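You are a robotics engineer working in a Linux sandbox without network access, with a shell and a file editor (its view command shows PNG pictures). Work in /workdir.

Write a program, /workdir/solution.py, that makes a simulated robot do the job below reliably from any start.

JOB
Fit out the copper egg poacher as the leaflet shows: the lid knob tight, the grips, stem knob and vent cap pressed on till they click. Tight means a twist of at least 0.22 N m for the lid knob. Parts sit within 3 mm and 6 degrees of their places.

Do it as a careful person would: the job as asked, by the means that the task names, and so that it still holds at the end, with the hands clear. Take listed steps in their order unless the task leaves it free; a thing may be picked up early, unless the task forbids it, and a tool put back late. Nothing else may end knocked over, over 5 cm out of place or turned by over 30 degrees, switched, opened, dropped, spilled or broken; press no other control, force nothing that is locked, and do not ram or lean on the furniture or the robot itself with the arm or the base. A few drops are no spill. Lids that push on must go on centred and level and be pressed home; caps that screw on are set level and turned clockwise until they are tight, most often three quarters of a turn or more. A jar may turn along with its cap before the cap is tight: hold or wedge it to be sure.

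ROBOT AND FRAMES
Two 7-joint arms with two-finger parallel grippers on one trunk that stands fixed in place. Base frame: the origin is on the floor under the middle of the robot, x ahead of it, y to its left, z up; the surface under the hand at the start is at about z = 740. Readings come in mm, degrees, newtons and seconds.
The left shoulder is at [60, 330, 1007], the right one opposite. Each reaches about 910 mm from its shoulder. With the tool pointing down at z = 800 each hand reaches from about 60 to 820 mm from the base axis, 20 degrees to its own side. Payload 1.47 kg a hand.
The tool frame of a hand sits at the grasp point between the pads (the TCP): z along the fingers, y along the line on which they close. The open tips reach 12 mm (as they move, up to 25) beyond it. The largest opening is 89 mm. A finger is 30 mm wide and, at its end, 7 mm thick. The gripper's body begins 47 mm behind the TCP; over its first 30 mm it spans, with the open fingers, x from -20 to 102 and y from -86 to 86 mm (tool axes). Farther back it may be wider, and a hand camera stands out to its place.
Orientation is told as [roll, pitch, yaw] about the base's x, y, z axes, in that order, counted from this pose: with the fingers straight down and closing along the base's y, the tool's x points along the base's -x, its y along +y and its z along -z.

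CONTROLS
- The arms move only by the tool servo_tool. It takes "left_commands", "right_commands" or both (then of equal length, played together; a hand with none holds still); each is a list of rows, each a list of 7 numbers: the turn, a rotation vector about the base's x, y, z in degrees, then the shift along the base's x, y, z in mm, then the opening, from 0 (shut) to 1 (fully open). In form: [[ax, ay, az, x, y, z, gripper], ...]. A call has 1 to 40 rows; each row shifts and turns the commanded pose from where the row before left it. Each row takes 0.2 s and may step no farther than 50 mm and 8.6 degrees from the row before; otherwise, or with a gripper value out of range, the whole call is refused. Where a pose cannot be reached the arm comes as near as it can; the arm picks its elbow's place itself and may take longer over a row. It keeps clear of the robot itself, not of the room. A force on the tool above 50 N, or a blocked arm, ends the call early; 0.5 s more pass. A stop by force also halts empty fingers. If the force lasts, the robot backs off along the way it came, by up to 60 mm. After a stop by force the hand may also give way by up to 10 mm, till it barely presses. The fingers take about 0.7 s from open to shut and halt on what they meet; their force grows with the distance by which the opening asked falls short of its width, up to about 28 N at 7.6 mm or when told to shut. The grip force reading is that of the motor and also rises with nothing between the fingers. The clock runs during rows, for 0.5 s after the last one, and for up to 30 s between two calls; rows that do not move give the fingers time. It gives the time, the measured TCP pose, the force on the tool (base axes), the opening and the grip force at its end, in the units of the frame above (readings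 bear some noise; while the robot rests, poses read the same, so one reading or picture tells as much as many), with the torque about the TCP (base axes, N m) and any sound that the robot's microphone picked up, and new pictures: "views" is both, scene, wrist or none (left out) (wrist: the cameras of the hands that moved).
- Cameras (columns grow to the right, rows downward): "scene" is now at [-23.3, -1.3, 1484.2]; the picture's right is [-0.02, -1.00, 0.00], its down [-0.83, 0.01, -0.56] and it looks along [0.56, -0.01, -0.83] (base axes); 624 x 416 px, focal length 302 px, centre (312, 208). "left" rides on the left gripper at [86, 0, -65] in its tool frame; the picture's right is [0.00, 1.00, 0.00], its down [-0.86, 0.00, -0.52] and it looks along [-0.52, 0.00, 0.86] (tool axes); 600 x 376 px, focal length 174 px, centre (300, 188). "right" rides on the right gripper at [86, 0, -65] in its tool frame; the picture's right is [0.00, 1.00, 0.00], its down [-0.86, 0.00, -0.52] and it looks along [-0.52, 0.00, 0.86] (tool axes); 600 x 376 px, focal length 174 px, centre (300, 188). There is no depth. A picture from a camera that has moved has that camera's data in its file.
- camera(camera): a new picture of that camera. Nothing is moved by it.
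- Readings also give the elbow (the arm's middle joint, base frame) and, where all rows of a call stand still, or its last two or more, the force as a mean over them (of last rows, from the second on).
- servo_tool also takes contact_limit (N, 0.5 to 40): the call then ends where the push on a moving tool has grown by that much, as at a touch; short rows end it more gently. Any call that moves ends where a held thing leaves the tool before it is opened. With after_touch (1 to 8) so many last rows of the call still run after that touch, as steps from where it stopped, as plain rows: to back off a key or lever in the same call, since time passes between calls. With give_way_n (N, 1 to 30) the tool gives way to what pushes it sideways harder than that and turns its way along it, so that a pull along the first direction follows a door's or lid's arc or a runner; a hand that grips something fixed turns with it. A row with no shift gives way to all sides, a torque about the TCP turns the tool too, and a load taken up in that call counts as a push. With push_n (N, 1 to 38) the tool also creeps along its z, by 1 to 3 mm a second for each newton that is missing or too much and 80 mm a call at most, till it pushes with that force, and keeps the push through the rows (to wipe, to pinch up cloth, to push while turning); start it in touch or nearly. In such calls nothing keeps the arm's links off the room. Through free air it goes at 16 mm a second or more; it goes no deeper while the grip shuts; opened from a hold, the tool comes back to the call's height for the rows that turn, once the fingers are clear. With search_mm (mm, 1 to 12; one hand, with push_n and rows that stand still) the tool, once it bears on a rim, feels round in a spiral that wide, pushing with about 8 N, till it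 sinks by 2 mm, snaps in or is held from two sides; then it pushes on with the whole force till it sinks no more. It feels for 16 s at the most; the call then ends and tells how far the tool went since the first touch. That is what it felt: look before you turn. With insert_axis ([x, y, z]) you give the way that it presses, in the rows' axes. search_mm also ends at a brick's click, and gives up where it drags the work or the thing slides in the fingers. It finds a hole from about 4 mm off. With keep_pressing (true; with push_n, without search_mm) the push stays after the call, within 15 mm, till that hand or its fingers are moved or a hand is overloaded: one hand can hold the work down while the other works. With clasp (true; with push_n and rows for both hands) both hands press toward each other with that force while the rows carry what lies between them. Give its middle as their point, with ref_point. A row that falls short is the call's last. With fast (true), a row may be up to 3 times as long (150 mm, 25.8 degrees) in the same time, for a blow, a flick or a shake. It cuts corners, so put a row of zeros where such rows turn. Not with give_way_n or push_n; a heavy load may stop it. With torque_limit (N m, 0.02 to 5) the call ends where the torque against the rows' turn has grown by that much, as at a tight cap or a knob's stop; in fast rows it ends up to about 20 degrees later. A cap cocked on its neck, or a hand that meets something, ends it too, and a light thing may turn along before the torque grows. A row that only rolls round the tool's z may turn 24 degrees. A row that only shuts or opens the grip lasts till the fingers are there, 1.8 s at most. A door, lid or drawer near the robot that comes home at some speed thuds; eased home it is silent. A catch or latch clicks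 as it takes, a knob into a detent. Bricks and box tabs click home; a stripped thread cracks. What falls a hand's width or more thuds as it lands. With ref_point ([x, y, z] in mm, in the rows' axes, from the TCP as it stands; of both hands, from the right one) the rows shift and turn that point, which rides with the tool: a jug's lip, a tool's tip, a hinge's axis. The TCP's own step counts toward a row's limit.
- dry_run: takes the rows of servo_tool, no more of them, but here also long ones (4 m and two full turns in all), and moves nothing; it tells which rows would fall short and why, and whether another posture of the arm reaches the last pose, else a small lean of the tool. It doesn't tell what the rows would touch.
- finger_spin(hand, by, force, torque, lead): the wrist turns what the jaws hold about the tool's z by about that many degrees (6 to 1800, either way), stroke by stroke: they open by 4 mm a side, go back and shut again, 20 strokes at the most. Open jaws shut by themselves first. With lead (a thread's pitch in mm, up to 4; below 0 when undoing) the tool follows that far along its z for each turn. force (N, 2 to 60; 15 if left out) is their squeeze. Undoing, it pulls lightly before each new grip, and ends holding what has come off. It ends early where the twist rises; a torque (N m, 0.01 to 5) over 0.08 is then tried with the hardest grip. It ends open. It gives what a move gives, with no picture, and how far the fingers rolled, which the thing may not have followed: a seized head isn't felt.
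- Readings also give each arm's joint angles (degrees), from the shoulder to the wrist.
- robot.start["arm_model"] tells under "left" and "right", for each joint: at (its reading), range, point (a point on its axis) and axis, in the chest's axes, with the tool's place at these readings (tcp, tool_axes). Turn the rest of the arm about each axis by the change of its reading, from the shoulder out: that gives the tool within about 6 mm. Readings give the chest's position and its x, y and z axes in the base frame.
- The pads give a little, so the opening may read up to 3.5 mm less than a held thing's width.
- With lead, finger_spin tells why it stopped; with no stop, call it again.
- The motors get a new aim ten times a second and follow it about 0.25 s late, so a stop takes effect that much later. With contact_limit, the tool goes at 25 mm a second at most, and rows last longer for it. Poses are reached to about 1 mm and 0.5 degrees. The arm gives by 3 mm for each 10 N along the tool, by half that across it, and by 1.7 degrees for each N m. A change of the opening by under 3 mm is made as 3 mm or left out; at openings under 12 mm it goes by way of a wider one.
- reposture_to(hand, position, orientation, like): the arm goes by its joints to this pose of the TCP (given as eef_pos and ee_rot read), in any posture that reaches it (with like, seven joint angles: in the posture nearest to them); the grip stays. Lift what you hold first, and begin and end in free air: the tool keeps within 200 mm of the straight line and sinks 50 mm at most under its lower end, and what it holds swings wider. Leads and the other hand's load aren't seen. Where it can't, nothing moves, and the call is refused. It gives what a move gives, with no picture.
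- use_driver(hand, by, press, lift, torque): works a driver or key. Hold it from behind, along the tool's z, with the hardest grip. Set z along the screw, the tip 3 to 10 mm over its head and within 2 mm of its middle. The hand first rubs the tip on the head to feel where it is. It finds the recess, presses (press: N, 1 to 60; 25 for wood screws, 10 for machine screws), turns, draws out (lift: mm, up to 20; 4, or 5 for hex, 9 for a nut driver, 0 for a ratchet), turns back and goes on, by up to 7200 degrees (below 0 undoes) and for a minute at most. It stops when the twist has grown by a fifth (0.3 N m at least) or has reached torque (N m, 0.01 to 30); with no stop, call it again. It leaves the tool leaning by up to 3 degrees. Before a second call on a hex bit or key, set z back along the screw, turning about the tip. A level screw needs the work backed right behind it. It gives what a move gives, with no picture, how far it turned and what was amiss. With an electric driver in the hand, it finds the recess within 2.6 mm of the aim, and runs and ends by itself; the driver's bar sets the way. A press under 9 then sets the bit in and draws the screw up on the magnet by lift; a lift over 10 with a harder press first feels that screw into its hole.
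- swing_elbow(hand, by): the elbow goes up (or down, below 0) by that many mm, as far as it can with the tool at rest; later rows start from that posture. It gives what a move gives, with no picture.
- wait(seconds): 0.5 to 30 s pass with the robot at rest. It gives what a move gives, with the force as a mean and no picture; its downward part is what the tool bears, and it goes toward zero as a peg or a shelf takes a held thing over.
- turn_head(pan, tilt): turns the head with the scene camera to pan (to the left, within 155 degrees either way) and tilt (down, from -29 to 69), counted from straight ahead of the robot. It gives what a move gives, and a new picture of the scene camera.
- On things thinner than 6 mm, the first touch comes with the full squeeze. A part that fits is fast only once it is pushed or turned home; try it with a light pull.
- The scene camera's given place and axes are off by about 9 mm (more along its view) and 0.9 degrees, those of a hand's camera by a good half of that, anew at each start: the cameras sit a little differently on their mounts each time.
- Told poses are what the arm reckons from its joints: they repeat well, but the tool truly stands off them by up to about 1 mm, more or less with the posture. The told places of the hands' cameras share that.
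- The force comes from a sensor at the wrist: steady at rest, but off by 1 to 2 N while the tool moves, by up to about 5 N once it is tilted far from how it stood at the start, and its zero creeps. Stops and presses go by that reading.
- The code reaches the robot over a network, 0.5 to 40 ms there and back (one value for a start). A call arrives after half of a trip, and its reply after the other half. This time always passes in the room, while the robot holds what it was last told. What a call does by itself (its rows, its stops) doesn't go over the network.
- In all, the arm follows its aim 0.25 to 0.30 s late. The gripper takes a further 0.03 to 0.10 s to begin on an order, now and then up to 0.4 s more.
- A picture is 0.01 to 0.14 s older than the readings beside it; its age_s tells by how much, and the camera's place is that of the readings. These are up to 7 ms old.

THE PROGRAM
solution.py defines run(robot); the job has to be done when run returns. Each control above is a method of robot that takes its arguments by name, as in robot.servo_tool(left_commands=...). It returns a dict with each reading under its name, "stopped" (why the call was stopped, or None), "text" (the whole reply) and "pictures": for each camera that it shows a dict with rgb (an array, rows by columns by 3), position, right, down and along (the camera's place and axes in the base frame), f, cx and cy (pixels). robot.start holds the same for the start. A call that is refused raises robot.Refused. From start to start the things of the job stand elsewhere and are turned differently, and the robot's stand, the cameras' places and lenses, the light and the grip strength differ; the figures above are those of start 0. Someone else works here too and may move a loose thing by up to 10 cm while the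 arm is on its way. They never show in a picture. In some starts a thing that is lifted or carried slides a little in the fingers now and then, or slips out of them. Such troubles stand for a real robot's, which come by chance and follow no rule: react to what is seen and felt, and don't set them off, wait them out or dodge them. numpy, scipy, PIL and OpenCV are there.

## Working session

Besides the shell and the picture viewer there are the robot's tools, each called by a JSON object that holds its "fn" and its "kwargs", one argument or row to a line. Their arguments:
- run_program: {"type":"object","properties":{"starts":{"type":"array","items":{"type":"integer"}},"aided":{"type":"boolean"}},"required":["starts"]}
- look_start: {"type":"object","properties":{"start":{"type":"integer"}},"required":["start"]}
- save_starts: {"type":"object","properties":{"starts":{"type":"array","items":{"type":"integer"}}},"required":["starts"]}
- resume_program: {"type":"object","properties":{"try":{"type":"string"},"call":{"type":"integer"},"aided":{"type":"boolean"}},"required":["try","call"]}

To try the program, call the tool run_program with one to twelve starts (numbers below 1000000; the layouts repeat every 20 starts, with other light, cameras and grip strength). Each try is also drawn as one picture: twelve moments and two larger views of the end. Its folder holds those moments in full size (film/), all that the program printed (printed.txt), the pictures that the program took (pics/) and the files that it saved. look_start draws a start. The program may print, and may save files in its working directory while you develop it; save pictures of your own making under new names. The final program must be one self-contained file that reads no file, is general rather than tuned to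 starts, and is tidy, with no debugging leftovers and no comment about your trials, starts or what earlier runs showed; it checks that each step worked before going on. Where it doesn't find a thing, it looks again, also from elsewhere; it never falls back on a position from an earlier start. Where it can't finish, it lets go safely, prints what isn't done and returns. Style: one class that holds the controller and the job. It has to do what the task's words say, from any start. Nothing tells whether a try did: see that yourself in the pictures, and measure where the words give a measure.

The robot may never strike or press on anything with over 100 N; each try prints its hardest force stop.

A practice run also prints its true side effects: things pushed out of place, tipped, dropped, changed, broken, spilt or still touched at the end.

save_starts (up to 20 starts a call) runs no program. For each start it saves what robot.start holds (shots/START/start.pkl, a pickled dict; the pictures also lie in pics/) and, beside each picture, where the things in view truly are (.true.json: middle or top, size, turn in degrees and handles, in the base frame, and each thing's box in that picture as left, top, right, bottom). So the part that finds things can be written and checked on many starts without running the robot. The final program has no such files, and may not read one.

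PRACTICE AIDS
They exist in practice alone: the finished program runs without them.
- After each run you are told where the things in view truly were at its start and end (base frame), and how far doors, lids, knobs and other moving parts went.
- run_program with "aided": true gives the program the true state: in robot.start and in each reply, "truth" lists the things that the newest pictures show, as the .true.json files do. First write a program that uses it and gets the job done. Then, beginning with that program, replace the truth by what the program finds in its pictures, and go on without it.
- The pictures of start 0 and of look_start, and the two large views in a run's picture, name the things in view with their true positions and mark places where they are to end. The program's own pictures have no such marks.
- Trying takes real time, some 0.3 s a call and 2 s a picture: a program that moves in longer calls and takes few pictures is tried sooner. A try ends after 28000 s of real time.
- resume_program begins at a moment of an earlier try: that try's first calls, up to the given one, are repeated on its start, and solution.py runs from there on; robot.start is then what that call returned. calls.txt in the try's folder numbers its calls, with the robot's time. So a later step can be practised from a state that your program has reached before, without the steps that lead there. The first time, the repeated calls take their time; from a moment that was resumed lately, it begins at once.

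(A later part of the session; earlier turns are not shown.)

```bash
cd /workdir; cat src/50_work.py
```

```text
    # ---------------------------------------------------------- taking and leaving

    def examine(self, grasp):
        """Measures a part from close by, just before it is taken; tells whether it is where it was."""
        hand, thing = grasp.hand, grasp.thing
        self.make_way_for(hand)
        if not standing(thing) or raised(thing.pose):
            return True
        self.set_opening(hand, grasp.opening)
        with shunning(grasp):
            views = self.look(hand, top_of(thing), grasp.yaw)
        before = thing.pose
        pose, score = self.locate(views, thing.kind, before, align=True)
        if score > 0.5:
            thing.pose = pose
        self.review(views)
        if score <= 0.5:
            self.forget(thing, before)
            return False
        thing.pose = pose
        return apart(pose, before) < 12

    def close_on(self, grasp):
        """Lowers the open fingers round something and shuts them; tells whether they have it."""
        hand = grasp.hand
        self.set_opening(hand, grasp.opening)
        self.travel(hand, grasp.over, grasp.yaw, grasp.lean)
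        if not self.feel_to(hand, grasp.place) or np.linalg.norm(self.tcp(hand) - grasp.place) < 2.5:
            self.set_opening(hand, 0.0)
            if abs(self.width(hand) - grasp.width) < grasp.slack:
                return True
            self.set_opening(hand, grasp.opening)
        self.servo(hand, grasp.over - self.tcp(hand))
        return False

    def take(self, grasp):
        """Grips a part, and notes how it sits in the fingers."""
        hand, thing = grasp.hand, grasp.thing
        with shunning(grasp):
            taken = self.close_on(grasp)
        if not taken:
            self.forget(thing, thing.pose)
            raise RuntimeError(f"the {hand} hand missed the {thing.kind.name}")
        load = self.held[hand] = held_as(grasp, self.tcp(hand))
        load.width, load.turn = self.width(hand), thing.pose[3] - self.yaw(hand)
        if thing.kind is GRIP:
            load.turn -= wrap(load.turn, 90)

    def let_go(self, hand, pose, spread):
        """Takes the push off a part, opens the fingers and draws them clear of it."""
        load, self.held[hand] = self.held[hand], None
        load.thing.pose = pose
        self.opening[hand] = max(load.width, load.grasp.width) + spread
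        self.servo(hand, 0.25 * self.push(hand) * (self.push(hand) > 5) * UP, rest=3)
        tops = [top_of(thing)[2] for thing in self.things if apart(thing.pose, pose) < 100]
        self.servo(hand, (max(tops) + 40 - self.tcp(hand)[2]) * UP)

    def set_down(self, landing, trusted=True):
        """Puts a part on the table; unless it is sure to stand there, it is then to be looked for."""
        hand, load = landing.hand, self.held[landing.hand]
        level = standing(load.thing)
        self.carry(hand, landing.place + 15 * UP, landing.yaw, landing.lean)
        self.feel_to(hand, landing.place - (2 if level else 6) * UP)
        self.let_go(hand, landing.pose, 14)
        if not (level and trusted):
            self.forget(load.thing, landing.pose)

    def release(self, hand):
        """Lets go of what a hand holds: on its thread, or else lowered onto whatever is under it."""
        load = self.held[hand]
        if load is not None and load.engaged:
            self.let_go(hand, load.thing.pose, 10)
        elif load is not None:
            self.feel_to(hand, np.r_[self.aim[hand][:2], TABLE])
            self.let_go(hand, np.r_[self.tcp(hand) + self.axes(hand) @ load.offset, 0], 10)
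            self.forget(load.thing, load.thing.pose)

    def put_away(self, hand):
        """Gets rid of a part that a hand still holds after a setback."""
        load = self.held[hand]
        if load is not None and not load.engaged:
            landing = self.landing(hand, load, self.stance(hand))
            if landing is not None:
                self.set_down(landing, trusted=False)
        self.release(hand)

    def shift(self, things, keep_out=None):
        """Stands one of these parts where it is easier to take, or out of the way; tells whether there is a way."""
        onward = keep_out is None and standing(things[0])
        plan = self.plan_shift(things, SIDES, keep_out, onward)
        if plan is None:
            return False
        grasp = plan[0]
        if self.examine(grasp):
            if standing(grasp.thing):
                plan = self.plan_shift([grasp.thing], [grasp.hand], keep_out, onward)
            if plan is not None:
                self.take(plan[0])
                self.set_down(plan[1])
        return True

    def drag(self, thing, goal):
        """Drags a part toward a place under shut fingertips; tells whether there is a way."""
        touch = self.plan_drag(thing, goal)
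        if touch is not None:
            hand = touch.hand
            self.make_way_for(hand)
            self.set_opening(hand, 0.0)
            self.travel(hand, touch.over, touch.yaw)
            if self.feel_to(hand, touch.place - 6 * UP):
                self.servo(hand, (goal - middle_of(thing)) * [1, 1, 0], stride=3, push_n=3)
            self.servo(hand, (touch.over - self.tcp(hand)) * UP)
            self.forget(thing, goal)
        return touch is not None

    def make_room(self, thing):
        """Moves away what keeps the fingers from a part."""
        middle, pan = middle_of(thing), self.fitted(PAN)[0]

        def gap(other):
            return gaps_to(posts_of(other), middle * [1, 1, 0]).min()

        if apart(middle, pan.pose) < PAN_BORE:
            removable = self.fitted(CUP) or ([] if self.fitted(STEM_KNOB) else self.fitted(RACK))
            if removable and not self.fitted(LID):
                self.unfit(min(removable, key=gap))
                return
            if apart(middle, pan.pose) > 12 and self.drag(thing, pan.pose[:3]):
                return
        else:
            for other in sorted([pan, *without(self.loose(), thing)], key=gap):
                if gap(other) < thing.kind.spot[3] + 60 and (
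                        self.slide_pan(thing) if other is pan else self.shift([other], np.array([[*middle, 110]]))):
                    return
        self.forget(thing, middle)
        raise RuntimeError(f"no hand can get hold of the {thing.kind.name}")

    # --------------------------------------------------------------- the poacher

    def sight_poacher(self, views):
        """Measures where the poacher stands; tells whether it is about where it was."""
        anchor = self.anchor()
        pose, score = self.fit(views, self.outlines(anchor), anchor.pose, (7, 3, 1.5, 1.5), align=True)
        if score > 0.4:
            self.relocate_poacher(pose)
        return score > 0.4

    def find_poacher(self, hand, yaw=None, at=None):
        """Looks at the poacher with an empty hand, and for it if it has moved; gives the pictures."""
        for wider in (False, False, True, False):
            self.make_way_for(hand)
            top = top_of(self.anchor())
            views = self.look(hand, top if at is None else np.r_[at[:2], top[2]],
                              self.fitted(PAN)[0].pose[3] + 90 if yaw is None else yaw)
            found = self.sight_poacher(views)
            self.review(views)
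            if found:
                return views
            yaw = at = None
            if wider:
                self.survey()
        raise RuntimeError("the poacher isn't where it was")

    def slide_pan(self, away_from=None):
        """Slides the pan by a lug to a handy place, or first clears its way; tells whether there is a way."""
        plan = self.plan_slide(away_from)
        if plan is None or plan.in_way:
            return plan is not None and self.shift(plan.in_way, keep_out=plan.swept)
        hand, pan = plan.hand, self.fitted(PAN)[0]
        self.set_opening(hand, plan.width + 14)
        self.find_poacher(hand)
        if apart(pan.pose, plan.poses[0]) > 6:
            return True
        start = within(pan.pose, plan.local)
        if not self.close_on(Record(hand=hand, width=plan.width, slack=3, opening=plan.width + 14, place=start[:3],
                                    over=start[:3] + 40 * UP, yaw=start[3], lean=PLUMB)):
            raise RuntimeError(f"the {hand} hand missed the pan's lug")
        path = [within(pose + pan.pose - plan.poses[0], plan.local) for pose in plan.poses]
        for move in np.diff(path, axis=0):
            if self.servo(hand, move[:3], move[3], stride=5, contact_limit=20):
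                break
        end = np.r_[self.tcp(hand)[:2], start[2], self.yaw(hand)]
        self.relocate(pan, within(end, relative(plan.local, np.zeros(4))))
        self.set_opening(hand, plan.width + 14)
        self.servo(hand, 45 * UP)
        self.find_poacher(hand)
        if away_from is not None:
            self.forget(away_from, away_from.pose)
        return True

    # ------------------------------------------------------------------- fitting

    def lower_in(self, hand, task, plan):
        """Brings a part over its place, sees that the poacher is still there, and lowers the part in."""
        load, anchor = self.held[hand], self.anchor()
        goal = within(self.fitted(task.base)[0].pose, plan.place)
        if task.fixing and raised(load.thing.pose):
            return self.tcp(hand) + (goal[2] - load.thing.pose[2]) * UP
        yaw = plan.yaw + (wrap(goal[3] - load.turn - plan.yaw, task.kind.period) if task.kind.period else 0)
        seat = goal[:3] - tool_axes(yaw) @ load.offset
        self.carry(hand, seat + (task.entry + 10) * UP, yaw)
        pose, score = self.fit([self.snap(hand)], self.outlines(anchor), anchor.pose, (5, 2, 1.5))
        if score < 0.2 or apart(within(pose, relative(anchor.pose, goal)), goal) > 4:
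            raise RuntimeError("the poacher isn't where it was")
        self.slip_in(hand, seat + task.rest * UP)
        return seat

    def slip_in(self, hand, home):
        """Lowers a part until it rests; where it lands on an edge, it tries close by, and then feels round."""
        def is_in():
            return self.tcp(hand)[2] < home[2] + 3.5

        for offset in np.vstack([np.zeros(3), rings((1.1, 0), count=6), rings((2.1, 0), count=12), np.zeros(3)]):
            if self.now["stopped"]:
                self.servo(hand, (home + offset - self.aim[hand]) * [1, 1, 0] + 4 * UP)
            self.feel_to(hand, home + offset - 2.5 * UP)
            if is_in():
                return
        self.servo(hand, rest=2, push_n=8, search_mm=4)
        if not is_in():
            self.feel_to(hand, np.r_[self.aim[hand][:2], home[2] - 2.5])
        if not is_in():
            raise RuntimeError(f"the {self.held[hand].thing.kind.name} doesn't go in")

    def press_home(self, hand):
        """Pushes harder and harder until a click is heard; without one, a light pull tells whether it holds."""
        load = self.held[hand]
        for force in range(11, 30, 3):
            if not load.clicked:
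                self.servo(hand, rest=3, push_n=force)
        if not load.clicked:
            self.servo(hand, 0.3 * self.push(hand) * UP, rest=2)
            if not self.feel_to(hand, self.tcp(hand) + 8 * UP):
                raise RuntimeError(f"the {load.thing.kind.name} doesn't click")
            self.servo(hand, rest=3, push_n=4)

    def grip_anew(self, hand, place):
        """Opens the fingers on the knob, turns the hand back and shuts them; gives the twist read while open."""
        load, self.held[hand] = self.held[hand], None
        try:
            self.opening[hand] = FULL_OPEN
            self.servo(hand, 0.3 * max(self.push(hand), 0) * UP, rest=2)
            self.swing(hand, self.posture(hand, place, bearing(place - self.arms[hand].point[0]) - 25))
            idle = self.twist(hand)
            self.set_opening(hand, 0.0)
            return idle
        finally:
            self.held[hand] = load

    def tighten(self, hand, idle, push):
        """Turns the knob on in small steps while a push holds the lid still; tells whether it got tight."""
        self.servo(hand, rest=3, push_n=push, keep_pressing=True)
        turned = 0.0
        while self.twist(hand) - idle < TIGHT and turned < 32:
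            turn = np.clip(45 * (TIGHT + idle - self.twist(hand)), 1.5, 6)
            self.servo(hand, turn=-turn, rest=1, push_n=push, keep_pressing=True)
            turned += turn
        return self.twist(hand) - idle >= TIGHT

    def screw_home(self, hand, seat):
        """Turns the knob down its thread stroke by stroke, until it is tight."""
        load, place, push = self.held[hand], self.tcp(hand), 15
        load.engaged, load.thing.pose = True, np.r_[place + self.axes(hand) @ load.offset, 0]
        for _ in range(12):
            roll = self.joints(hand)[6]
            stopped = self.servo(hand, turn=-min(310, 160 + SIDES[hand] * roll), push_n=6, torque_limit=0.12)
            place[2] = max(seat[2], place[2] - PITCH * abs(self.joints(hand)[6] - roll) / 360)
            idle = self.grip_anew(hand, place)
            if stopped:
                if self.tighten(hand, idle, push):
                    return
                push = min(push + 3, 24)
                self.grip_anew(hand, place)
        raise RuntimeError("the lid knob doesn't get tight")

    def judge(self, views, part):
        """The pose of a part that merely rests in its place, and what is wrong with it, if anything."""
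        base, what, pose = part.base, part.kind, part.pose
        if what is LID:
            found, score = self.fit(views, self.outlines(base)[1:], self.find_turn(views, PAN, base.pose), (6, 3, 2))
            if score > 0.4:
                base.pose = np.r_[found[:3], base.pose[3] + wrap(found[3] - base.pose[3], 180)]
            pose = pose if self.fitted(VENT_CAP) else self.find_turn(views, what, pose)
        carrier, turns = what in (RACK, LID), range(-42, 43, 6) if what is RACK else [0]
        pose, score = max((self.fit(views, self.outlines(part), pose + [0, 0, 0, turn], (3, 2, 1.5), (1, 1, 0, carrier))
                           for turn in turns), key=lambda fit: fit[1])
        if what is CUP:
            pose = self.find_tab(views, pose)
        error = relative(within(base.pose, part.place), pose)
        shift, turn = math.hypot(*error[:2]), abs(wrap(error[3], what.period)) if what.period else 0
        if score > 0.36 and carrier:
            part.local = relative(base.pose, pose)
            self.relocate(part, pose)
        if score <= 0.36 or shift > 3.5:
            return pose, "astray"
        if carrier:
            return pose, "out of true" if shift > 1.5 or turn > 2.5 else None
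        return pose, "turned" if turn > 3.6 else None

    def true_up(self, hand, part, handle):
        """Eases the rack or the lid by its handle back to the middle of its play, and into line."""
        goal = within(part.base.pose, part.place)
        grasp = min(self.grasps(hand, handle, handle.pose), key=lambda grasp: grasp.cost, default=None)
        if grasp is not None and self.close_on(grasp):
            shift, turn = (goal - part.pose)[:3] * [1, 1, 0], wrap(goal[3] - part.pose[3], part.kind.period)
            self.servo(hand, shift + 1.5 * UP, turn, pace=2, rest=1)
            self.servo(hand, -1.5 * UP)
            self.set_opening(hand, grasp.opening)
            self.servo(hand, 45 * UP)
            self.relocate(part, goal)

    def inspect(self, hand, views, part):
        """Tells whether a part sits well; one that a second look faults too is trued up, or counts as loose."""
        pose, fault = self.judge(views, part)
        borne = self.borne_by(part)
        handles = [other for other in borne if other.kind in (STEM_KNOB, LID_KNOB)] if borne else [part]
        for tries_left in (2, 1, 0):
            if not (fault and handles):
                break
            pose, fault = self.judge(self.look(hand, top_of(handles[0]), self.yaw(hand) + 45, 4), part)
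            if fault == "out of true" and tries_left:
                self.true_up(hand, part, handles[0])
            elif fault in ("astray", "turned") and not borne and self.refits < 10:
                print(f"the {part.kind.name} is {fault}")
                part.base, part.pose, self.refits = None, pose, self.refits + 1
                if fault == "astray":
                    self.forget(part, pose)
                return False
        return True

    def fit_part(self, task, plan):
        """Takes one part of a step to its place, fixes it there and checks it."""
        hand, part, base = plan.grasp.hand, plan.grasp.thing, self.fitted(task.base)[0]
        views = self.find_poacher(hand, plan.yaw, within(base.pose, plan.place))
        beneath = self.fitted(RACK) + self.fitted(CUP) if task.kind is LID else [base] * (base.kind is not PAN)
        if not all(self.inspect(hand, views, each) for each in beneath) or not self.examine(plan.grasp):
            return
        plan = self.plan(task, [part], [hand])
        if plan is None:
            return
        self.take(plan.grasp)
        seat = self.lower_in(hand, task, plan)
        if task.fixing == "press":
            self.press_home(hand)
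        elif task.fixing == "screw":
            self.screw_home(hand, seat)
        part.base, part.place, part.local, part.shapes = base, plan.place, plan.place, task.seated
        self.let_go(hand, within(base.pose, plan.place), 10)
        views = self.find_poacher(hand, plan.yaw, part.pose)
        if task.kind is not GRIP:
            self.inspect(hand, views, base if task.fixing else part)

    # ------------------------------------------------------------------- the job

    def undone(self):
        return [task for task in STEPS if len(self.fitted(task.kind)) < task.kind.count]

    def advance(self):
        """Does the next thing that needs doing."""
        task = self.undone()[0]
        holding = [hand for hand in SIDES if self.held[hand] is not None]
        astray = without(self.loose(), *filter(standing, self.loose()))
        parts = [part for part in self.loose(task.kind) if raised(part.pose)] or self.loose(task.kind)
        if holding:
            self.put_away(holding[0])
        elif self.shaken and not any(each.kind in (LID, RACK) for each in astray + self.lost):
            self.shaken, hand = False, self.nearest_hand(self.anchor().pose)
            self.set_opening(hand, FULL_OPEN)
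            self.find_poacher(hand)
        elif astray:
            self.shift(astray) or self.make_room(astray[0])
        elif self.lost:
            self.seek(self.lost.pop())
        elif not (parts and self.fitted(PAN)):
            self.survey()
            if self.fitted(PAN):
                self.lost.append(loss_of(task.kind))
        elif self.handy(self.fitted(PAN)[0].pose) or not self.slide_pan():
            plan = self.plan(task, parts)
            if plan is not None:
                self.fit_part(task, plan)
            elif raised(parts[0].pose):
                self.unfit(parts[0])
            else:
                self.shift(parts) or self.make_room(parts[0])

    def finish(self):
        """Empties the hands, takes them away, and tells what isn't done."""
        for hand, action in itertools.product(SIDES, (self.put_away, self.release, self.park)):
            try:
                action(hand)
            except self.troubles as trouble:
                print(f"while clearing the hands: {trouble}")
        missing = [f"{task.kind.count - len(self.fitted(task.kind))} x {task.kind.name}" for task in self.undone()]
        print("not fitted: " + ", ".join(missing) if missing else "the poacher is fitted out")

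    def work(self):
        """Goes on until all is fitted, or until many tries in a row have brought no part further."""
        most, tries = 0, 0
        while self.undone() and tries < 40 and self.setbacks < 8:
            try:
                self.advance()
            except self.troubles as trouble:
                print(f"setback: {trouble}")
                self.setbacks, self.shaken = self.setbacks + 1, self.anchor() is not None
            tries += 1
            if len(self.assembly()) > most:
                most, tries, self.setbacks = len(self.assembly()), 0, 0
        self.finish()


def run(robot):
    PoacherJob(robot).work()
```

```bash
cd /workdir; cat src/00_head.py
```

```text
"""Fits out the copper egg poacher as its leaflet shows.

Lengths are in mm and angles in degrees, in the robot's base frame.  A thing's
pose is (x, y, z of its underside, yaw); that of a part that doesn't stand on
the table goes on with its tilt, as a rotation vector about x and y.
"""
import contextlib
import itertools
import math
from types import SimpleNamespace as Record

import cv2
import numpy as np
from scipy.ndimage import gaussian_filter1d, map_coordinates
from scipy.spatial.transform import Rotation

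SIDES = {"left": 1, "right": -1}
TABLE = 740.0
FULL_OPEN = 88.8
UP = np.array([0.0, 0.0, 1.0])
FINGERS_DOWN = np.diag([-1.0, 1.0, -1.0])
PLUMB = (0.0, 0.0)


def wrap(angle, period=360.0):
    return (angle + period / 2) % period - period / 2


def heading(angle):
    return np.array([math.cos(math.radians(angle)), math.sin(math.radians(angle)), 0.0])


def bearing(vector):
    return math.degrees(math.atan2(vector[1], vector[0]))


def apart(a, b):
    return math.hypot(a[0] - b[0], a[1] - b[1])


def tool_axes(yaw, lean=PLUMB):
    """The axes of a hand that leans: by a pitch about the line on which it closes, and by a slope of that line."""
    return Rotation.from_euler("yxz", [*lean, yaw], degrees=True).as_matrix() @ FINGERS_DOWN


def attitude(pose):
    """A thing's axes, as columns."""
    c, s, _ = heading(pose[3])
    turn = np.array([[c, -s, 0], [s, c, 0], [0, 0, 1]])
    return turn if len(pose) == 4 else cv2.Rodrigues(np.radians([pose[4], pose[5], 0.0]))[0] @ turn


def tilted_pose(place, axes):
    """The pose of a thing at a place, with these axes."""
    tilt = math.degrees(math.acos(np.clip(axes[2, 2], -1, 1))) * heading(bearing(axes[:, 2]) + 90)[:2]
    return np.r_[place, bearing(attitude([0, 0, 0, 0, *tilt]).T @ axes[:, 0]), tilt]


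def tilt_of(pose):
    return np.linalg.norm(pose[4:])


def placed(points, pose):
    """Points of a thing's own frame in the base frame."""
    return np.asarray(points, float) @ attitude(pose).T + pose[:3]


def within(frame, local):
    """A pose that is given in a thing's own frame, in the base frame."""
    return np.r_[placed(local[:3], frame), frame[3] + local[3]]


def relative(frame, pose):
    return within([0, 0, 0, -frame[3]], pose - [*frame[:3], 0])


def without(things, *others):
    return [thing for thing in things if not any(thing is other for other in others)]


def loose_thing(what, pose):
    return Record(kind=what, pose=pose, base=None, shuns=None, sightings=[], shapes=what.body + what.marks)


def loss_of(what, near=None):
    """A part to be looked for near a place, or near a pose that also tells how it may lie."""
    return Record(kind=what, near=near, axis=UP if near is None or len(near) < 6 else attitude(near)[:, 2])


def standing(thing):
    return len(thing.pose) == 4


def raised(pose):
    return pose[2] > TABLE + 5


def posts_of(thing):
    """Upright cylinders (x, y, top, radius) that cover a thing, however it lies."""
    posts, axis = thing.kind.posts, attitude(thing.pose)[:, 2]
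    middles, halves, radii = placed(posts[:, :3] * [1, 1, 0.5], thing.pose), posts[:, 2] / 2, posts[:, 3]
    slant = math.hypot(*axis[:2])
    return np.c_[middles[:, :2], middles[:, 2] + halves * abs(axis[2]) + radii * slant, radii + halves * slant]


def gaps_to(posts, points):
    """How far each point is from each upright cylinder."""
    offset = points[..., None, :] - posts[:, :3]
    return np.maximum(np.hypot(offset[..., 0], offset[..., 1]) - posts[:, 3], offset[..., 2])


def middle_of(thing):
    return placed(thing.kind.spot[0] * UP, thing.pose)


def top_of(thing):
    return np.r_[thing.pose[:2], posts_of(thing)[:, 2].max()]


def fingertip(opening):
    """How far the fingertips reach beyond the TCP: the linkage swings them forward as it shuts."""
    return math.sqrt(55 ** 2 - (opening / 2 - 9) ** 2) - 30


def hand_outline(opening, spacing=30.0):
    """Points on the outside of a hand, in its tool frame."""
    def span(low, high):
        return np.linspace(low, high, math.ceil((high - low) / spacing) + 1)

    finger = [(0, 0), (0, 7), (7, 7), (15, 7), (16, 13), (23, 13), (30, 13), (38, 21), (47, 31), (56, 41), (75, 41)]
    fingers = [(x, side * (opening / 2 + out), fingertip(opening) - back)
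               for side in (-1, 1) for back, out in finger for x in span(-16, 16)]
    palm, body = box(span(-20, 102), span(-46, 46), [-47]), box((-42, 30, 106), (-50, 0, 50), (-80, -130))
    return np.vstack([fingers, palm, body, rings((50, -190), (50, -260), count=8)])


def held_as(grasp, tcp):
    """How a part sits in the fingers that shut on it there, in the tool's frame; leeway is how far it could slide."""
    thing, tool, posts = grasp.thing, tool_axes(grasp.yaw, grasp.lean), grasp.thing.kind.posts
    offset, axes = (thing.pose[:3] - tcp) @ tool * [1, 0, 1], tool.T @ attitude(thing.pose)
    hull = np.vstack([rings((radius, 0), (radius, top), at=(x, y), count=24) for x, y, top, radius in posts])
    hull = offset + hull @ axes.T
    return Record(thing=thing, grasp=grasp, width=grasp.width, offset=offset, axes=axes, clicked=False, engaged=False,
                  outline=hull, leeway=np.clip(fingertip(grasp.width) - hull[:, 2].min(), 7, 20),
                  discs=np.c_[offset + posts[:, :3] * [1, 1, 0] @ axes.T, posts[:, 3]])


@contextlib.contextmanager
def shunning(grasp):
    """Leaves a part to the other hand if this one fails to get to it."""
    grasp.thing.shuns = grasp.hand
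    yield
    grasp.thing.shuns = None


def righting(up):
    """The pitch that best rights a part whose axis points this way in the hand, and the tilt that is left."""
    if abs(up[1]) > 0.2:
        return 0.0, 150.0
    needed = math.degrees(math.atan2(up[0], -up[2]))
    pitch = float(np.clip(needed, -34, 60))
    return pitch, abs(needed - pitch)


def ramp(values, zero, one):
    return np.clip((values - zero) / (one - zero), 0.0, 1.0)


def best_change(misfits, damping, scale, swell=0.5):
    """The change of some values that brings most misfits (in pixels) near zero, and the misfits then.

    Blur makes all edges look a little farther out or in, which is allowed for up to swell.
    """
    now = misfits(np.zeros(len(damping)))
    slopes = np.array([misfits(step) - now for step in 0.01 * np.eye(len(damping))]).T / 0.01
    left, bias = now, 0.0
    for width in scale * np.array([8, 4, 3, 2, 1.5, 1, 1, 1, 1, 1]):
        weights = 1 / (1 + (left / width) ** 2)
        weighted = slopes.T * weights
        change = np.linalg.solve(weighted @ slopes + np.diag(np.square(damping)), -weighted @ (now - bias))
        bias = np.clip(np.average(now + slopes @ change, weights=weights), -swell, swell)
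        left = now + slopes @ change - bias
    return change, left


def rings(*circles, at=(0.0, 0.0), count=72):
    """Points on level circles, each given by its radius and height."""
    a = np.linspace(0, 2 * math.pi, count, endpoint=False)
    return np.vstack([np.c_[at[0] + r * np.cos(a), at[1] + r * np.sin(a), np.full(count, z)] for r, z in circles])


def rounded(radius, top, bevel):
    """The circles of a cylinder's rounded upper edge."""
    return [(radius - bevel * (1 - math.cos(a)), top - bevel * (1 - math.sin(a))) for a in np.radians([0, 30, 60, 90])]


def box(xs, ys, zs):
    return np.array([(x, y, z) for x in xs for y in ys for z in zs], float)


def outline(colour, points, hole=False):
    """A convex piece of a thing whose edge shows in a picture where that colour ends."""
    return Record(colour=colour, points=points, hole=hole)


def kind(name, colour, spot, posts, body=(), marks=(), signs=(), solid=None, bores=(), period=0, count=1):
    """What a sort of thing looks like.

    spot: a height, and the radii of a ring of its colour and of a ring around it.
    posts: upright cylinders (x, y, top, radius) that cover it.
    body, marks: its outlines that don't, and that do, show how it is turned.
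    signs: a colour, points where it should be strong and points where it should be weak.
    solid: its outlines from all sides, where those above only hold from above.
    bores: the holes (x, y) in its underside, where nothing else tells that from its top.
    """
    solid = solid or [*body, *marks]
    return Record(name=name, colour=colour, spot=spot, posts=np.array(posts, float), body=list(body),
                  marks=list(marks), signs=signs, solid=solid, bores=bores, period=period, count=count,
                  points=np.vstack([shape.points for shape in solid]))


LUG, LUG_TOP, VENT = 112.0, 54.0, 42.0
PAN_BORE, PAN_FLOOR = 84.0, 4.0
HOLES = [48.2 * heading(a) for a in (45, 135, 225, 315)]
GRIP_SHAPE = np.vstack([rings((3, 0.3), (4.9, 4.5), *rounded(4.9, 12.3, 1.8), at=(x, y), count=12)
                        for x in (-8.8, 8.8) for y in (-22.8, 22.8)])
TAB_EDGES = np.array([np.linspace((25, y, 28), (25, y, 41), 8) for y in (-7, 7)]
                     + [np.linspace((23.5, y, 41.7), (26.5, y, 41.7), 8) for y in (-7, 7)]
                     + [np.linspace((x, -7, 41.7), (x, 7, 41.7), 8) for x in (23.5, 26.5)])
LEAFLET = Record(width=420.0, top=262.0, depth=195.0, lean=math.radians(30), margin=5.0)
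SHEET = np.array([(z * math.tan(LEAFLET.lean), side * LEAFLET.width / 2, z)
                  for side, z in ((-1, 0), (1, 0), (1, LEAFLET.top), (-1, LEAFLET.top))])

PAN = kind("pan", "grey", (66, 0, 86, 98, 107),
           [(0, 0, 66, 93)] + [(x, y, 69, 19) for x in (-LUG, LUG) for y in (-15, 15)],
           body=[outline("grey", rings((92, 65.8), (92, 64.5)))],
           marks=[outline("grey", box((86.5 * s, 123 * s), (-23.5, 23.5), (52.8, 53.5))) for s in (-1, 1)],
           signs=("grey", box((-118, -108, 108, 118), range(-21, 22, 6), [54]),
                  box((-112, 112), (-36, -28, 28, 36), [54])), period=180)
GRIP = kind("side grip", "black", (12, 0, 12, 35, 42), [(0, y, 15, 18) for y in (-14, 0, 14)],
            marks=[outline("black", GRIP_SHAPE)],
            signs=("black", box((-10, 0, 10), (-25, -19, 19, 25), [10]), box((-20, 20), (-20, -10, 10, 20), [10])),
            bores=[(0, -15), (0, 15)], period=180, count=2)
RACK = kind("rack", "grey", (2, 0, 80, 88, 98), [(0, 0, 2, 84), (0, 0, 24, 7)],
            body=[outline("grey", rings((83.6, 1), (83.6, 2)))],
            marks=[outline("grey", rings((24.6, 1), at=hole, count=48), hole=True) for hole in HOLES],
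            signs=("grey", np.vstack([rings((28, 2), at=hole, count=12) for hole in HOLES]),
                   np.vstack([rings((21, 2), at=hole, count=12) for hole in HOLES])), period=90)
STEM_KNOB = kind("stem knob", "blue", (9, 0, 8, 15, 21), [(0, 0, 14, 10)],
                 body=[outline("blue", rings((10, 0), *rounded(10, 14, 3)))], bores=[(0, 0)])
CUP = kind("egg cup", "grey", (24, 0, 26, 33, 40), [(0, 0, 26, 28), (25, 0, 42, 8)],
           body=[outline("grey", rings((28.1, 24.8), (28.1, 25.6)))],
           marks=[outline("light", box((23.5, 26.5), (-7, 7), [42]))],
           signs=("light", box([25], range(-6, 7, 2), [42]), box([25], range(-6, 7, 2), (27, 30))),
           solid=[outline("cream", rings((28.1, 24), (28.1, 25.6))), outline("cream", rings((18.2, 0.5), (23.6, 24))),
                  outline(None, rings((21.7, 25.6))), outline(None, box((23.5, 26.5), (-7, 7), (25.6, 41.5)))],
           period=360, count=4)
LID = kind("lid", "copper", (12, 15, 75, 97, 106),
           [(0, 0, 10, 92), (0, 0, 18, 75), (0, 0, 24, 50), (0, 0, 44, 7), (VENT, 0, 31, 4)],
           body=[outline("grey", rings((91.5, 8.1))), outline("copper", rings((82.4, 8.8)))],
           marks=[outline("steel", rings((3, 22), (3, 30.5), at=(VENT, 0), count=24))],
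           signs=("steel", rings((1.5, 30), (1, 26), at=(VENT, 0), count=6), rings((9, 24), at=(VENT, 0), count=12)),
           period=360)
COLLAR = kind("collar", "yellow", (8, 10, 19, 26, 32), [(0, 0, 9, 21)],
              body=[outline("yellow", rings((20.8, 0), (20.8, 8.5)))])
LID_KNOB = kind("lid knob", "black", (20, 0, 15, 25, 32), [(0, 0, 26, 17)],
                body=[outline("black", rings((11.5, 0), (16.9, 14.2), *rounded(16.9, 25.3, 2.7)))],
                solid=[outline("black", rings((10, 9), (16.9, 14.2), *rounded(16.9, 25.3, 2.7))),
                       outline("black", rings((11.5, 0), (9.5, 9)))])
VENT_CAP = kind("vent cap", "red", (9, 0, 6, 13, 19), [(0, 0, 14, 8)],
                body=[outline("red", rings((7.4, 0), *rounded(7.4, 13.7, 2.7)))], bores=[(0, 0)])
KINDS = (PAN, LID, RACK, CUP, GRIP, LID_KNOB, COLLAR, STEM_KNOB, VENT_CAP)


def hold(width, tips, turn=None, out=0.0):
    """The way to hold a part while it is fitted.

    tips: the height of the fingertips on it.
    turn: of the hand against the part, or None for any.
    out: how far along the part's x the fingers are from its middle.
    """
    return Record(width=width, turn=turn, point=np.array([out, 0.0, tips]))


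def pinch(width, height, span, across=None, out=0.0):
    """A place where a part can be pinched however it lies.

    span: how far the faces that the fingers meet reach up and down from that height.
    across: the axis of the part along which the fingers shut, or None for any square to its z.
    """
    return Record(width=width, span=span, across=across, point=np.array([out, 0.0, height]))


def step(what, base, places, held, pinches, entry, rest, fixing=None, seated=None):
    """A step of the leaflet.

    places: where the parts go, in the frame of the base that takes them.
    entry, rest: how far above its place a part first can touch anything, and where a light push leaves it.
    seated: its outlines that show once it is in place.
    """
    return Record(kind=what, base=base, places=np.array(places, float), hold=held, pinches=pinches, entry=entry,
                  rest=rest, fixing=fixing, seated=seated or what.body + what.marks)


STEPS = (
    step(GRIP, PAN, [(LUG, 0, LUG_TOP, 0), (-LUG, 0, LUG_TOP, 0)], hold(56.2, 2, turn=0),
         [pinch(56.2, 6.5, 5, across=1), pinch(28, 6.5, 5, across=0)], 9, 0.8, "press"),
    step(RACK, PAN, [(0, 0, 42, 0)], hold(12.9, 4), [pinch(12.9, 8.5, 6)], 26, 0,
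         seated=[outline(None, rings((24.6, 2), at=hole, count=48)) for hole in HOLES]),
    step(STEM_KNOB, RACK, [(0, 0, 16, 0)], hold(19.5, 2.3), [pinch(19.5, 6.8, 4.5)], 9, 1.1, "press"),
    step(CUP, RACK, [(*hole[:2], -21.4, bearing(hole)) for hole in HOLES], hold(14, 29, turn=0, out=18),
         [pinch(55.5, 25.2, 0), pinch(14, 35, 6, across=1, out=25)], 48, 0,
         seated=[outline(None, rings((28.1, 25.6))), outline(None, rings((21.7, 25.6)), hole=True)]),
    step(LID, PAN, [(0, 0, 60, 0), (0, 0, 60, 180)], hold(14, 25), [pinch(14, 30.5, 5)], 14, 0,
         seated=LID.body[1:] + LID.marks),
    step(COLLAR, LID, [(0, 0, 23.8, 0)], hold(41.7, 2), [pinch(41.7, 6.5, 2)], 21, 0),
    step(LID_KNOB, LID, [(0, 0, 33, 0)], hold(33.5, 10), [pinch(33.5, 19, 4)], 11, 3.8, "screw"),
    step(VENT_CAP, LID, [(VENT, 0, 24.3, 0)], hold(14.6, 2), [pinch(14.6, 6.8, 4.5)], 8, 1.2, "press"),
)
STEP_OF = {each.kind.name: each for each in STEPS}
TIGHT, PITCH = 0.29, 1.1
NEAREST, FARTHEST = 245.0, 685.0
```

```bash
cd /workdir; cat src/10_motion.py
```

```text
class PoacherJob:
    """The controller of the robot and the job."""

    def __init__(self, robot):
        self.robot = robot
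        self.troubles = RuntimeError, ValueError, LookupError, cv2.error, robot.Refused
        self.now = robot.start
        self.arms = {hand: self.read_arm(hand) for hand in SIDES}
        self.aim = {hand: self.tcp(hand) for hand in SIDES}
        self.opening = {hand: FULL_OPEN for hand in SIDES}
        self.parking = {hand: self.posture(hand, self.arms[hand].point[0] + [240, 70 * side, 70], 120 * side)
                        for hand, side in SIDES.items()}
        self.mounts = {camera: np.zeros(6) for camera in ("scene", *SIDES)}
        self.things, self.lost, self.suspects = [], [], []
        self.table = self.leaflet = None
        self.chance, self.setbacks, self.refits, self.shaken = np.random.default_rng(0), 0, 0, False
        self.table_colour = {}
        self.held = {hand: None for hand in SIDES}

    # ------------------------------------------------------------------ readings

    def tcp(self, hand):
        return np.array(self.now[hand + "_eef_pos"], float)

    def yaw(self, hand):
        return self.now[hand + "_ee_rot"][2]

    def axes(self, hand):
        return Rotation.from_euler("xyz", self.now[hand + "_ee_rot"], degrees=True).as_matrix() @ FINGERS_DOWN

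    def stance(self, hand):
        """The place that a hand is told to be at, its yaw and its lean."""
        pitch, slope, yaw = Rotation.from_matrix(self.axes(hand) @ FINGERS_DOWN).as_euler("yxz", degrees=True)
        return np.r_[self.aim[hand], yaw, round(pitch), round(slope)]

    def width(self, hand):
        return self.now[hand + "_grip_width"]

    def push(self, hand):
        return self.now[hand + "_wrist_force"][2]

    def twist(self, hand):
        return self.now[hand + "_torque"][2]

    def joints(self, hand):
        return np.array(self.now[hand + "_joint angles"], float)

    # ---------------------------------------------------------------- kinematics

    def read_arm(self, hand):
        model = self.robot.start["arm_model"][hand]
        chest = np.array(self.robot.start["chest position"])
        axis = np.array(model["axis"])
        axis /= np.linalg.norm(axis, axis=1)[:, None]
        return Record(at=np.array(model["at"]), axis=axis, point=np.array(model["point"]) + chest,
                      cross=np.array([np.cross(np.eye(3), a) for a in axis]), range=np.array(model["range"]),
                      tcp=np.array(model["tcp"]) + chest, tool=np.array(model["tool_axes"]).T)

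    def reach(self, hand, place):
        """How far out from its shoulder a place is for an arm."""
        return apart(place, self.arms[hand].point[0])

    def forward(self, hand, joints):
        """The TCP, the tool's axes, and a point and the axis of each joint."""
        arm = self.arms[hand]
        turn, shift, points, axes = np.eye(3), np.zeros(3), [], []
        for axis, point, cross, angle in zip(arm.axis, arm.point, arm.cross, np.radians(joints - arm.at)):
            points.append(turn @ point + shift)
            axes.append(turn @ axis)
            bend = np.eye(3) + math.sin(angle) * cross + (1 - math.cos(angle)) * cross @ cross
            shift = shift + turn @ (point - bend @ point)
            turn = turn @ bend
        return turn @ arm.tcp + shift, turn @ arm.tool, np.array(points), np.array(axes)

    def posture(self, hand, place, yaw, lean=PLUMB, roll_limit=162.0):
        """Joint angles for a pose with the elbow straight up, or None if it isn't well within reach."""
        arm, side, goal = self.arms[hand], SIDES[hand], tool_axes(yaw, lean)
        azimuth = bearing(place - arm.point[0])
        joints = np.array([-side * azimuth, 0, 0, 130, 0, 45, wrap(side * (yaw - azimuth) - 180)])
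        moving = [0, 1, 3, 4, 5, 6]
        for _ in range(25):
            tcp, tool, points, axes = self.forward(hand, joints)
            error = np.r_[place - tcp, 150 * np.cross(tool.T, goal.T).sum(0)]
            if np.abs(error).max() < 0.03:
                joints[6] = wrap(joints[6])
                allowed = np.all((joints >= arm.range[:, 0]) & (joints <= arm.range[:, 1]))
                easy = 38 <= joints[3] <= 177 and joints[5] > 12 and abs(joints[6]) <= roll_limit
                return joints if allowed and easy else None
            jacobian = np.radians(np.vstack([np.cross(axes, tcp - points).T, 300 * axes.T]))[:, moving]
            change = np.linalg.solve(jacobian.T @ jacobian + 1e-3 * np.eye(6), jacobian.T @ error)
            joints[moving] += change * min(1.0, 25 / np.abs(change).max())
        return None

    # ----------------------------------------------------------------- clearance

    def links(self, hand, joints):
        """Spheres (x, y, z, radius) that cover an arm from its foot to its hand."""
        tcp, tool, points, _ = self.forward(hand, joints)
        foot = np.r_[points[0][:2], TABLE]
        chain = [(foot, points[0], 70), (points[0], points[3], 75), (points[3], points[5], 60),
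                 (points[6], tcp + tool @ [25, 0, -50], 90)]
        return np.array([np.r_[a + share * (b - a), radius]
                         for a, b, radius in chain for share in np.linspace(0, 1, 6)])

    def posts(self, skip=()):
        """Upright cylinders (x, y, top, radius) that cover the things on the table, and what may be one."""
        return np.vstack([[0, 0, 0, 0], *map(posts_of, without(self.things, *skip)), *self.suspects])

    def room(self, points, skip=()):
        """How far each point is from the leaflet and from the things on the table."""
        pans = without(self.fitted(PAN), *skip)
        gaps = gaps_to(self.posts([*skip, *pans]), points).min(-1)
        for pan in pans:
            outside, inward = gaps_to(posts_of(pan), points), points - pan.pose[:3]
            hollow = np.minimum(PAN_BORE - np.hypot(inward[..., 0], inward[..., 1]), inward[..., 2] - PAN_FLOOR)
            gaps = np.minimum(gaps, np.minimum(np.maximum(outside[..., 0], hollow), outside[..., 1:].min(-1)))
        if self.leaflet is not None:
            offset = points - self.leaflet[:3]
            behind, across = offset @ heading(self.leaflet[3]), offset @ heading(self.leaflet[3] + 90)
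            before = offset[..., 2] * math.sin(LEAFLET.lean) - behind * math.cos(LEAFLET.lean)
            outside = [np.abs(across) - LEAFLET.width / 2, offset[..., 2] - LEAFLET.top, before, behind - LEAFLET.depth]
            gaps = np.minimum(gaps, np.max(outside, 0) - LEAFLET.margin)
        return gaps

    def clearance(self, hand, joints, opening=None, skip=(), load=None):
        """The least gap between an arm, with what it holds or is to hold, and everything else.

        With an opening it tells of a planned pose, for which the other arm will be parked.
        """
        tcp, tool, _, _ = self.forward(hand, joints)
        points = hand_outline(self.width(hand) if opening is None else opening)
        load = load or self.held[hand]
        if load is not None:
            points, skip = np.vstack([points, load.outline]), (*skip, load.thing)
        points = tcp + points @ tool.T
        own = self.links(hand, joints)
        other = next(self.links(name, self.joints(name) if opening is None else self.parking[name])
                     for name in SIDES if name != hand)
        spheres = np.vstack([own[:6], other])
        to_arms = np.linalg.norm(points[:, None] - spheres[:, :3], axis=2) - spheres[:, 3]
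        between = np.linalg.norm(own[6:18, None, :3] - other[:, :3], axis=2) - own[6:18, 3:] - other[:, 3]
        forearm = self.room(own[12:18, :3], skip) - own[12:18, 3]
        return min(self.room(points, skip).min(), to_arms.min(), between.min(), forearm.min())

    # -------------------------------------------------------------------- motion

    def note(self, hand, reply, aim=None):
        """Takes in the reply to a move, and whether the hand still has what it held."""
        self.now = reply
        self.aim[hand] = self.tcp(hand) if aim is None or reply["stopped"] else aim
        load = self.held[hand]
        if load is not None:
            load.clicked |= any(line.startswith("heard") and ("snap" in line or "click" in line)
                                for line in reply["text"].splitlines())
            if not load.clicked and (self.width(hand) < 3 or "left the tool" in (reply["stopped"] or "")):
                self.lose(hand)
            if not load.clicked and self.width(hand) < load.width - 4:
                load.width = self.width(hand)
                raise RuntimeError(f"the {load.thing.kind.name} slid in the {hand} hand")
        return reply["stopped"]

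    def lose(self, hand):
        load, self.held[hand] = self.held[hand], None
        if not load.engaged:
            self.forget(load.thing, self.tcp(hand))
        self.set_opening(hand, load.grasp.width + 12)
        self.servo(hand, 40 * UP)
        raise RuntimeError(f"the {load.thing.kind.name} slipped out of the {hand} hand")

    def play(self, hand, moves, **options):
        """Plays rows of a turn and a shift; tells why the hand stopped, if it did."""
        grip = min(1.0, self.opening[hand] / FULL_OPEN)
        reply = self.robot.servo_tool(**{hand + "_commands": [move + [grip] for move in moves.tolist()]}, **options)
        return self.note(hand, reply, None if "push_n" in options else self.aim[hand] + moves[:, 3:].sum(0))

    def servo(self, hand, shift=(0, 0, 0), turn=0.0, stride=15.0, pace=8.0, rest=0, **options):
        """Shifts a hand and turns it about the vertical in even rows, which some rows at rest may follow."""
        count = min(40 - rest, max(1, math.ceil(np.linalg.norm(shift) / stride), math.ceil(abs(turn) / pace)))
        return self.play(hand, np.array([np.r_[0, 0, turn, shift] / count] * count + [np.zeros(6)] * rest), **options)

    def feel_to(self, hand, place):
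        """Goes slowly to a place, and stops at the first light touch."""
        shift = place - self.aim[hand]
        return self.servo(hand, shift, stride=max(1.0, np.linalg.norm(shift) / 24), contact_limit=3.5)

    def set_opening(self, hand, opening):
        if opening != self.opening[hand]:
            self.opening[hand] = opening
            self.servo(hand)

    def swing(self, hand, joints):
        """Goes to a posture by the joints."""
        tcp, tool, _, _ = self.forward(hand, joints)
        orientation = Rotation.from_matrix(tool @ FINGERS_DOWN).as_euler("xyz", degrees=True)
        reply = self.robot.reposture_to(hand=hand, position=tcp.tolist(), orientation=orientation.tolist(),
                                        like=joints.tolist())
        if self.note(hand, reply, tcp):
            raise RuntimeError(f"the {hand} arm was stopped: {reply['stopped']}")

    def way_is_clear(self, hand, stations):
        """Whether the arm keeps its distance all along a chain of postures."""
        first, last = (self.clearance(hand, stations[i]) for i in (0, -1))
        start, goal = (self.forward(hand, stations[i])[0] for i in (0, -1))
        floor = np.clip(TABLE + 200, *(min(start[2], goal[2]) - sag for sag in (35, 10)))
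        for a, b in zip(stations, stations[1:]):
            length = np.linalg.norm(self.forward(hand, a)[0] - self.forward(hand, b)[0])
            for share in np.linspace(0, 1, 3 + int(length / 25 + abs(a[6] - b[6]) / 15))[1:]:
                joints = a + share * (b - a)
                tcp = self.forward(hand, joints)[0]
                needed = min(18.0, first - 2 + apart(tcp, start) / 4, last - 2 + apart(tcp, goal) / 4)
                if self.clearance(hand, joints) < needed or tcp[2] < floor:
                    return False
        return True

    def travel(self, hand, place, yaw, lean=PLUMB):
        """Goes through free air to a pose, by the lowest way that is clear."""
        goal = self.posture(hand, place, yaw, lean, roll_limit=172)
        if goal is None:
            raise RuntimeError(f"the {hand} hand can't reach {np.round(place)}")
        here, start, shoulder = self.tcp(hand), self.joints(hand), self.arms[hand].point[0]

        def station(over, height, like, reach):
            """The posture at a height over a point, drawn within the arm's reach."""
            azimuth = bearing(over - shoulder)
            spot = shoulder + np.clip(apart(over, shoulder), 230, reach) * heading(azimuth)
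            joints = self.posture(hand, np.r_[spot[:2], height], azimuth + 180)
            return None if joints is None else np.r_[joints[:6], like[6]]

        def routes():
            yield []
            for height in (820, 850, 880, 910, 940, 980, 1080, 1160):
                for reach in (720, 660, 560, 430):
                    rise = station(here, max(height, here[2]), start, reach)
                    fall = station(place, max(height, place[2]), goal, reach)
                    yield from ([rise], [fall], [rise, fall])

        for route in routes():
            if all(joints is not None for joints in route) and self.way_is_clear(hand, [start, *route, goal]):
                for joints in route:
                    if np.abs(joints - self.joints(hand)).max() > 1 and np.abs(joints - goal).max() > 1:
                        self.swing(hand, joints)
                self.swing(hand, goal)
                return
        raise RuntimeError(f"there is no clear way for the {hand} hand")

    def skim(self, load, path):
        """The lowest heights at which a hand and its load pass safely over everything along a path of stances."""
        shape = np.vstack([np.pad(np.vstack([hand_outline(load.width), load.outline]), ((0, 0), (0, 1))), load.discs])
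        posts, heights = self.posts([load.thing]), []
        for stance in path:
            points = shape[:, :3] @ tool_axes(stance[3], stance[4:]).T
            gaps = np.linalg.norm(points[:, None, :2] + stance[:2] - posts[:, :2], axis=2) - shape[:, 3:] - posts[:, 3]
            tops = np.where(gaps < 20, posts[:, 2], TABLE).max(1)
            heights.append((tops - points[:, 2]).max() + load.leeway + 5)
        heights[-1] = max(heights[-1], path[-1, 2])
        along = np.r_[0, np.cumsum(np.linalg.norm(np.diff(path, axis=0) * [1, 1, 0, 1, 1, 1], axis=1))]
        return (np.array(heights) - np.maximum(np.abs(along - along[:, None]) - 15, 0)).max(1)

    def can_follow(self, hand, load, path):
        """Whether an arm can take a load along a path of stances, without a leap of its joints or a touch."""
        before = None
        for stance in path:
            joints = self.posture(hand, stance[:3], stance[3], stance[4:], roll_limit=173)
            if (joints is None or before is not None and np.abs(joints - before).max() > 25
                    or self.clearance(hand, joints, load.width, load=load) <= 6):
                return False
            before = joints
        return True

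    def sweep(self, hand, load, start, end):
        """Rows that take a load from one stance to over another and keep it low, or None if no such way is clear."""
        first, last = (self.posture(hand, each[:3], each[3], each[4:], roll_limit=173) for each in (start, end))
        if first is None or last is None:
            return None
        shoulder, shares = self.arms[hand].point[0], np.linspace(0, 1, 31)
        azimuth = bearing(start[:3] - shoulder)
        arc = wrap(bearing(end[:3] - shoulder) - azimuth)
        yaw = start[3] + arc + SIDES[hand] * (last[6] - first[6])
        end = np.r_[end[:3], yaw + wrap(end[3] - yaw), end[4:]]
        radii, ways = np.linspace(apart(start, shoulder), apart(end, shoulder), len(shares)), []
        for bend in (0, 50, -50, 100, 170):
            path = np.linspace(start, end, len(shares))
            bent = np.clip(radii - bend * np.sin(math.pi * shares), min(NEAREST, *radii), max(FARTHEST, *radii))
            path[:, :2] = shoulder[:2] + bent[:, None] * [heading(azimuth + share * arc)[:2] for share in shares]
            path[:, 2] = self.skim(load, path)
            steps = np.diff(path, axis=0)
            rows = np.maximum(np.linalg.norm(steps[:, :3], axis=1) / 40, np.abs(steps[:, 3:]).sum(1) / 8)
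            ways.append((rows @ (path[1:, 2] - start[2] + 20), path, np.r_[0, np.cumsum(rows + 1e-6)]))
        for _, path, clock in sorted(ways, key=lambda way: way[0]):
            if self.can_follow(hand, load, path[1:-1]):
                ticks = np.linspace(0, clock[-1], math.ceil(clock[-1]) + 1)
                rise = np.linspace(start, path[0], math.ceil(abs(start[2] - path[0, 2]) / 40) + 1)
                stances = np.vstack([rise, np.transpose([np.interp(ticks, clock, part) for part in path.T])])
                turns = Rotation.from_euler("yxz", stances[:, [4, 5, 3]], degrees=True)
                return np.c_[(turns[1:] * turns[:-1].inv()).as_rotvec(degrees=True), np.diff(stances[:, :3], axis=0)]
        return None

    def carry(self, hand, place, yaw, lean=PLUMB):
        """Takes a part to a pose in one low sweep; failing that, it lifts it clear and goes by the joints."""
        load, start = self.held[hand], self.stance(hand)
        moves = self.sweep(hand, load, start, np.r_[place, yaw, lean])
        if moves is None:
            self.servo(hand, (self.skim(load, start[None])[0] + 15 - start[2]) * UP, stride=8)
            self.travel(hand, place, yaw, lean)
            return
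        for first in range(0, len(moves), 40):
            if self.play(hand, moves[first:first + 40]):
                raise RuntimeError(f"the {hand} arm was stopped: {self.now['stopped']}")
        self.servo(hand, place - self.aim[hand], stride=4, contact_limit=4)

    def park(self, hand):
        """Takes an arm out of the way of the other one and of the head camera."""
        place = self.forward(hand, self.parking[hand])[0]
        if np.linalg.norm(self.tcp(hand) - place) > 20:
            self.travel(hand, place, 120 * SIDES[hand])

    def make_way_for(self, hand):
        self.park("left" if hand == "right" else "right")
```

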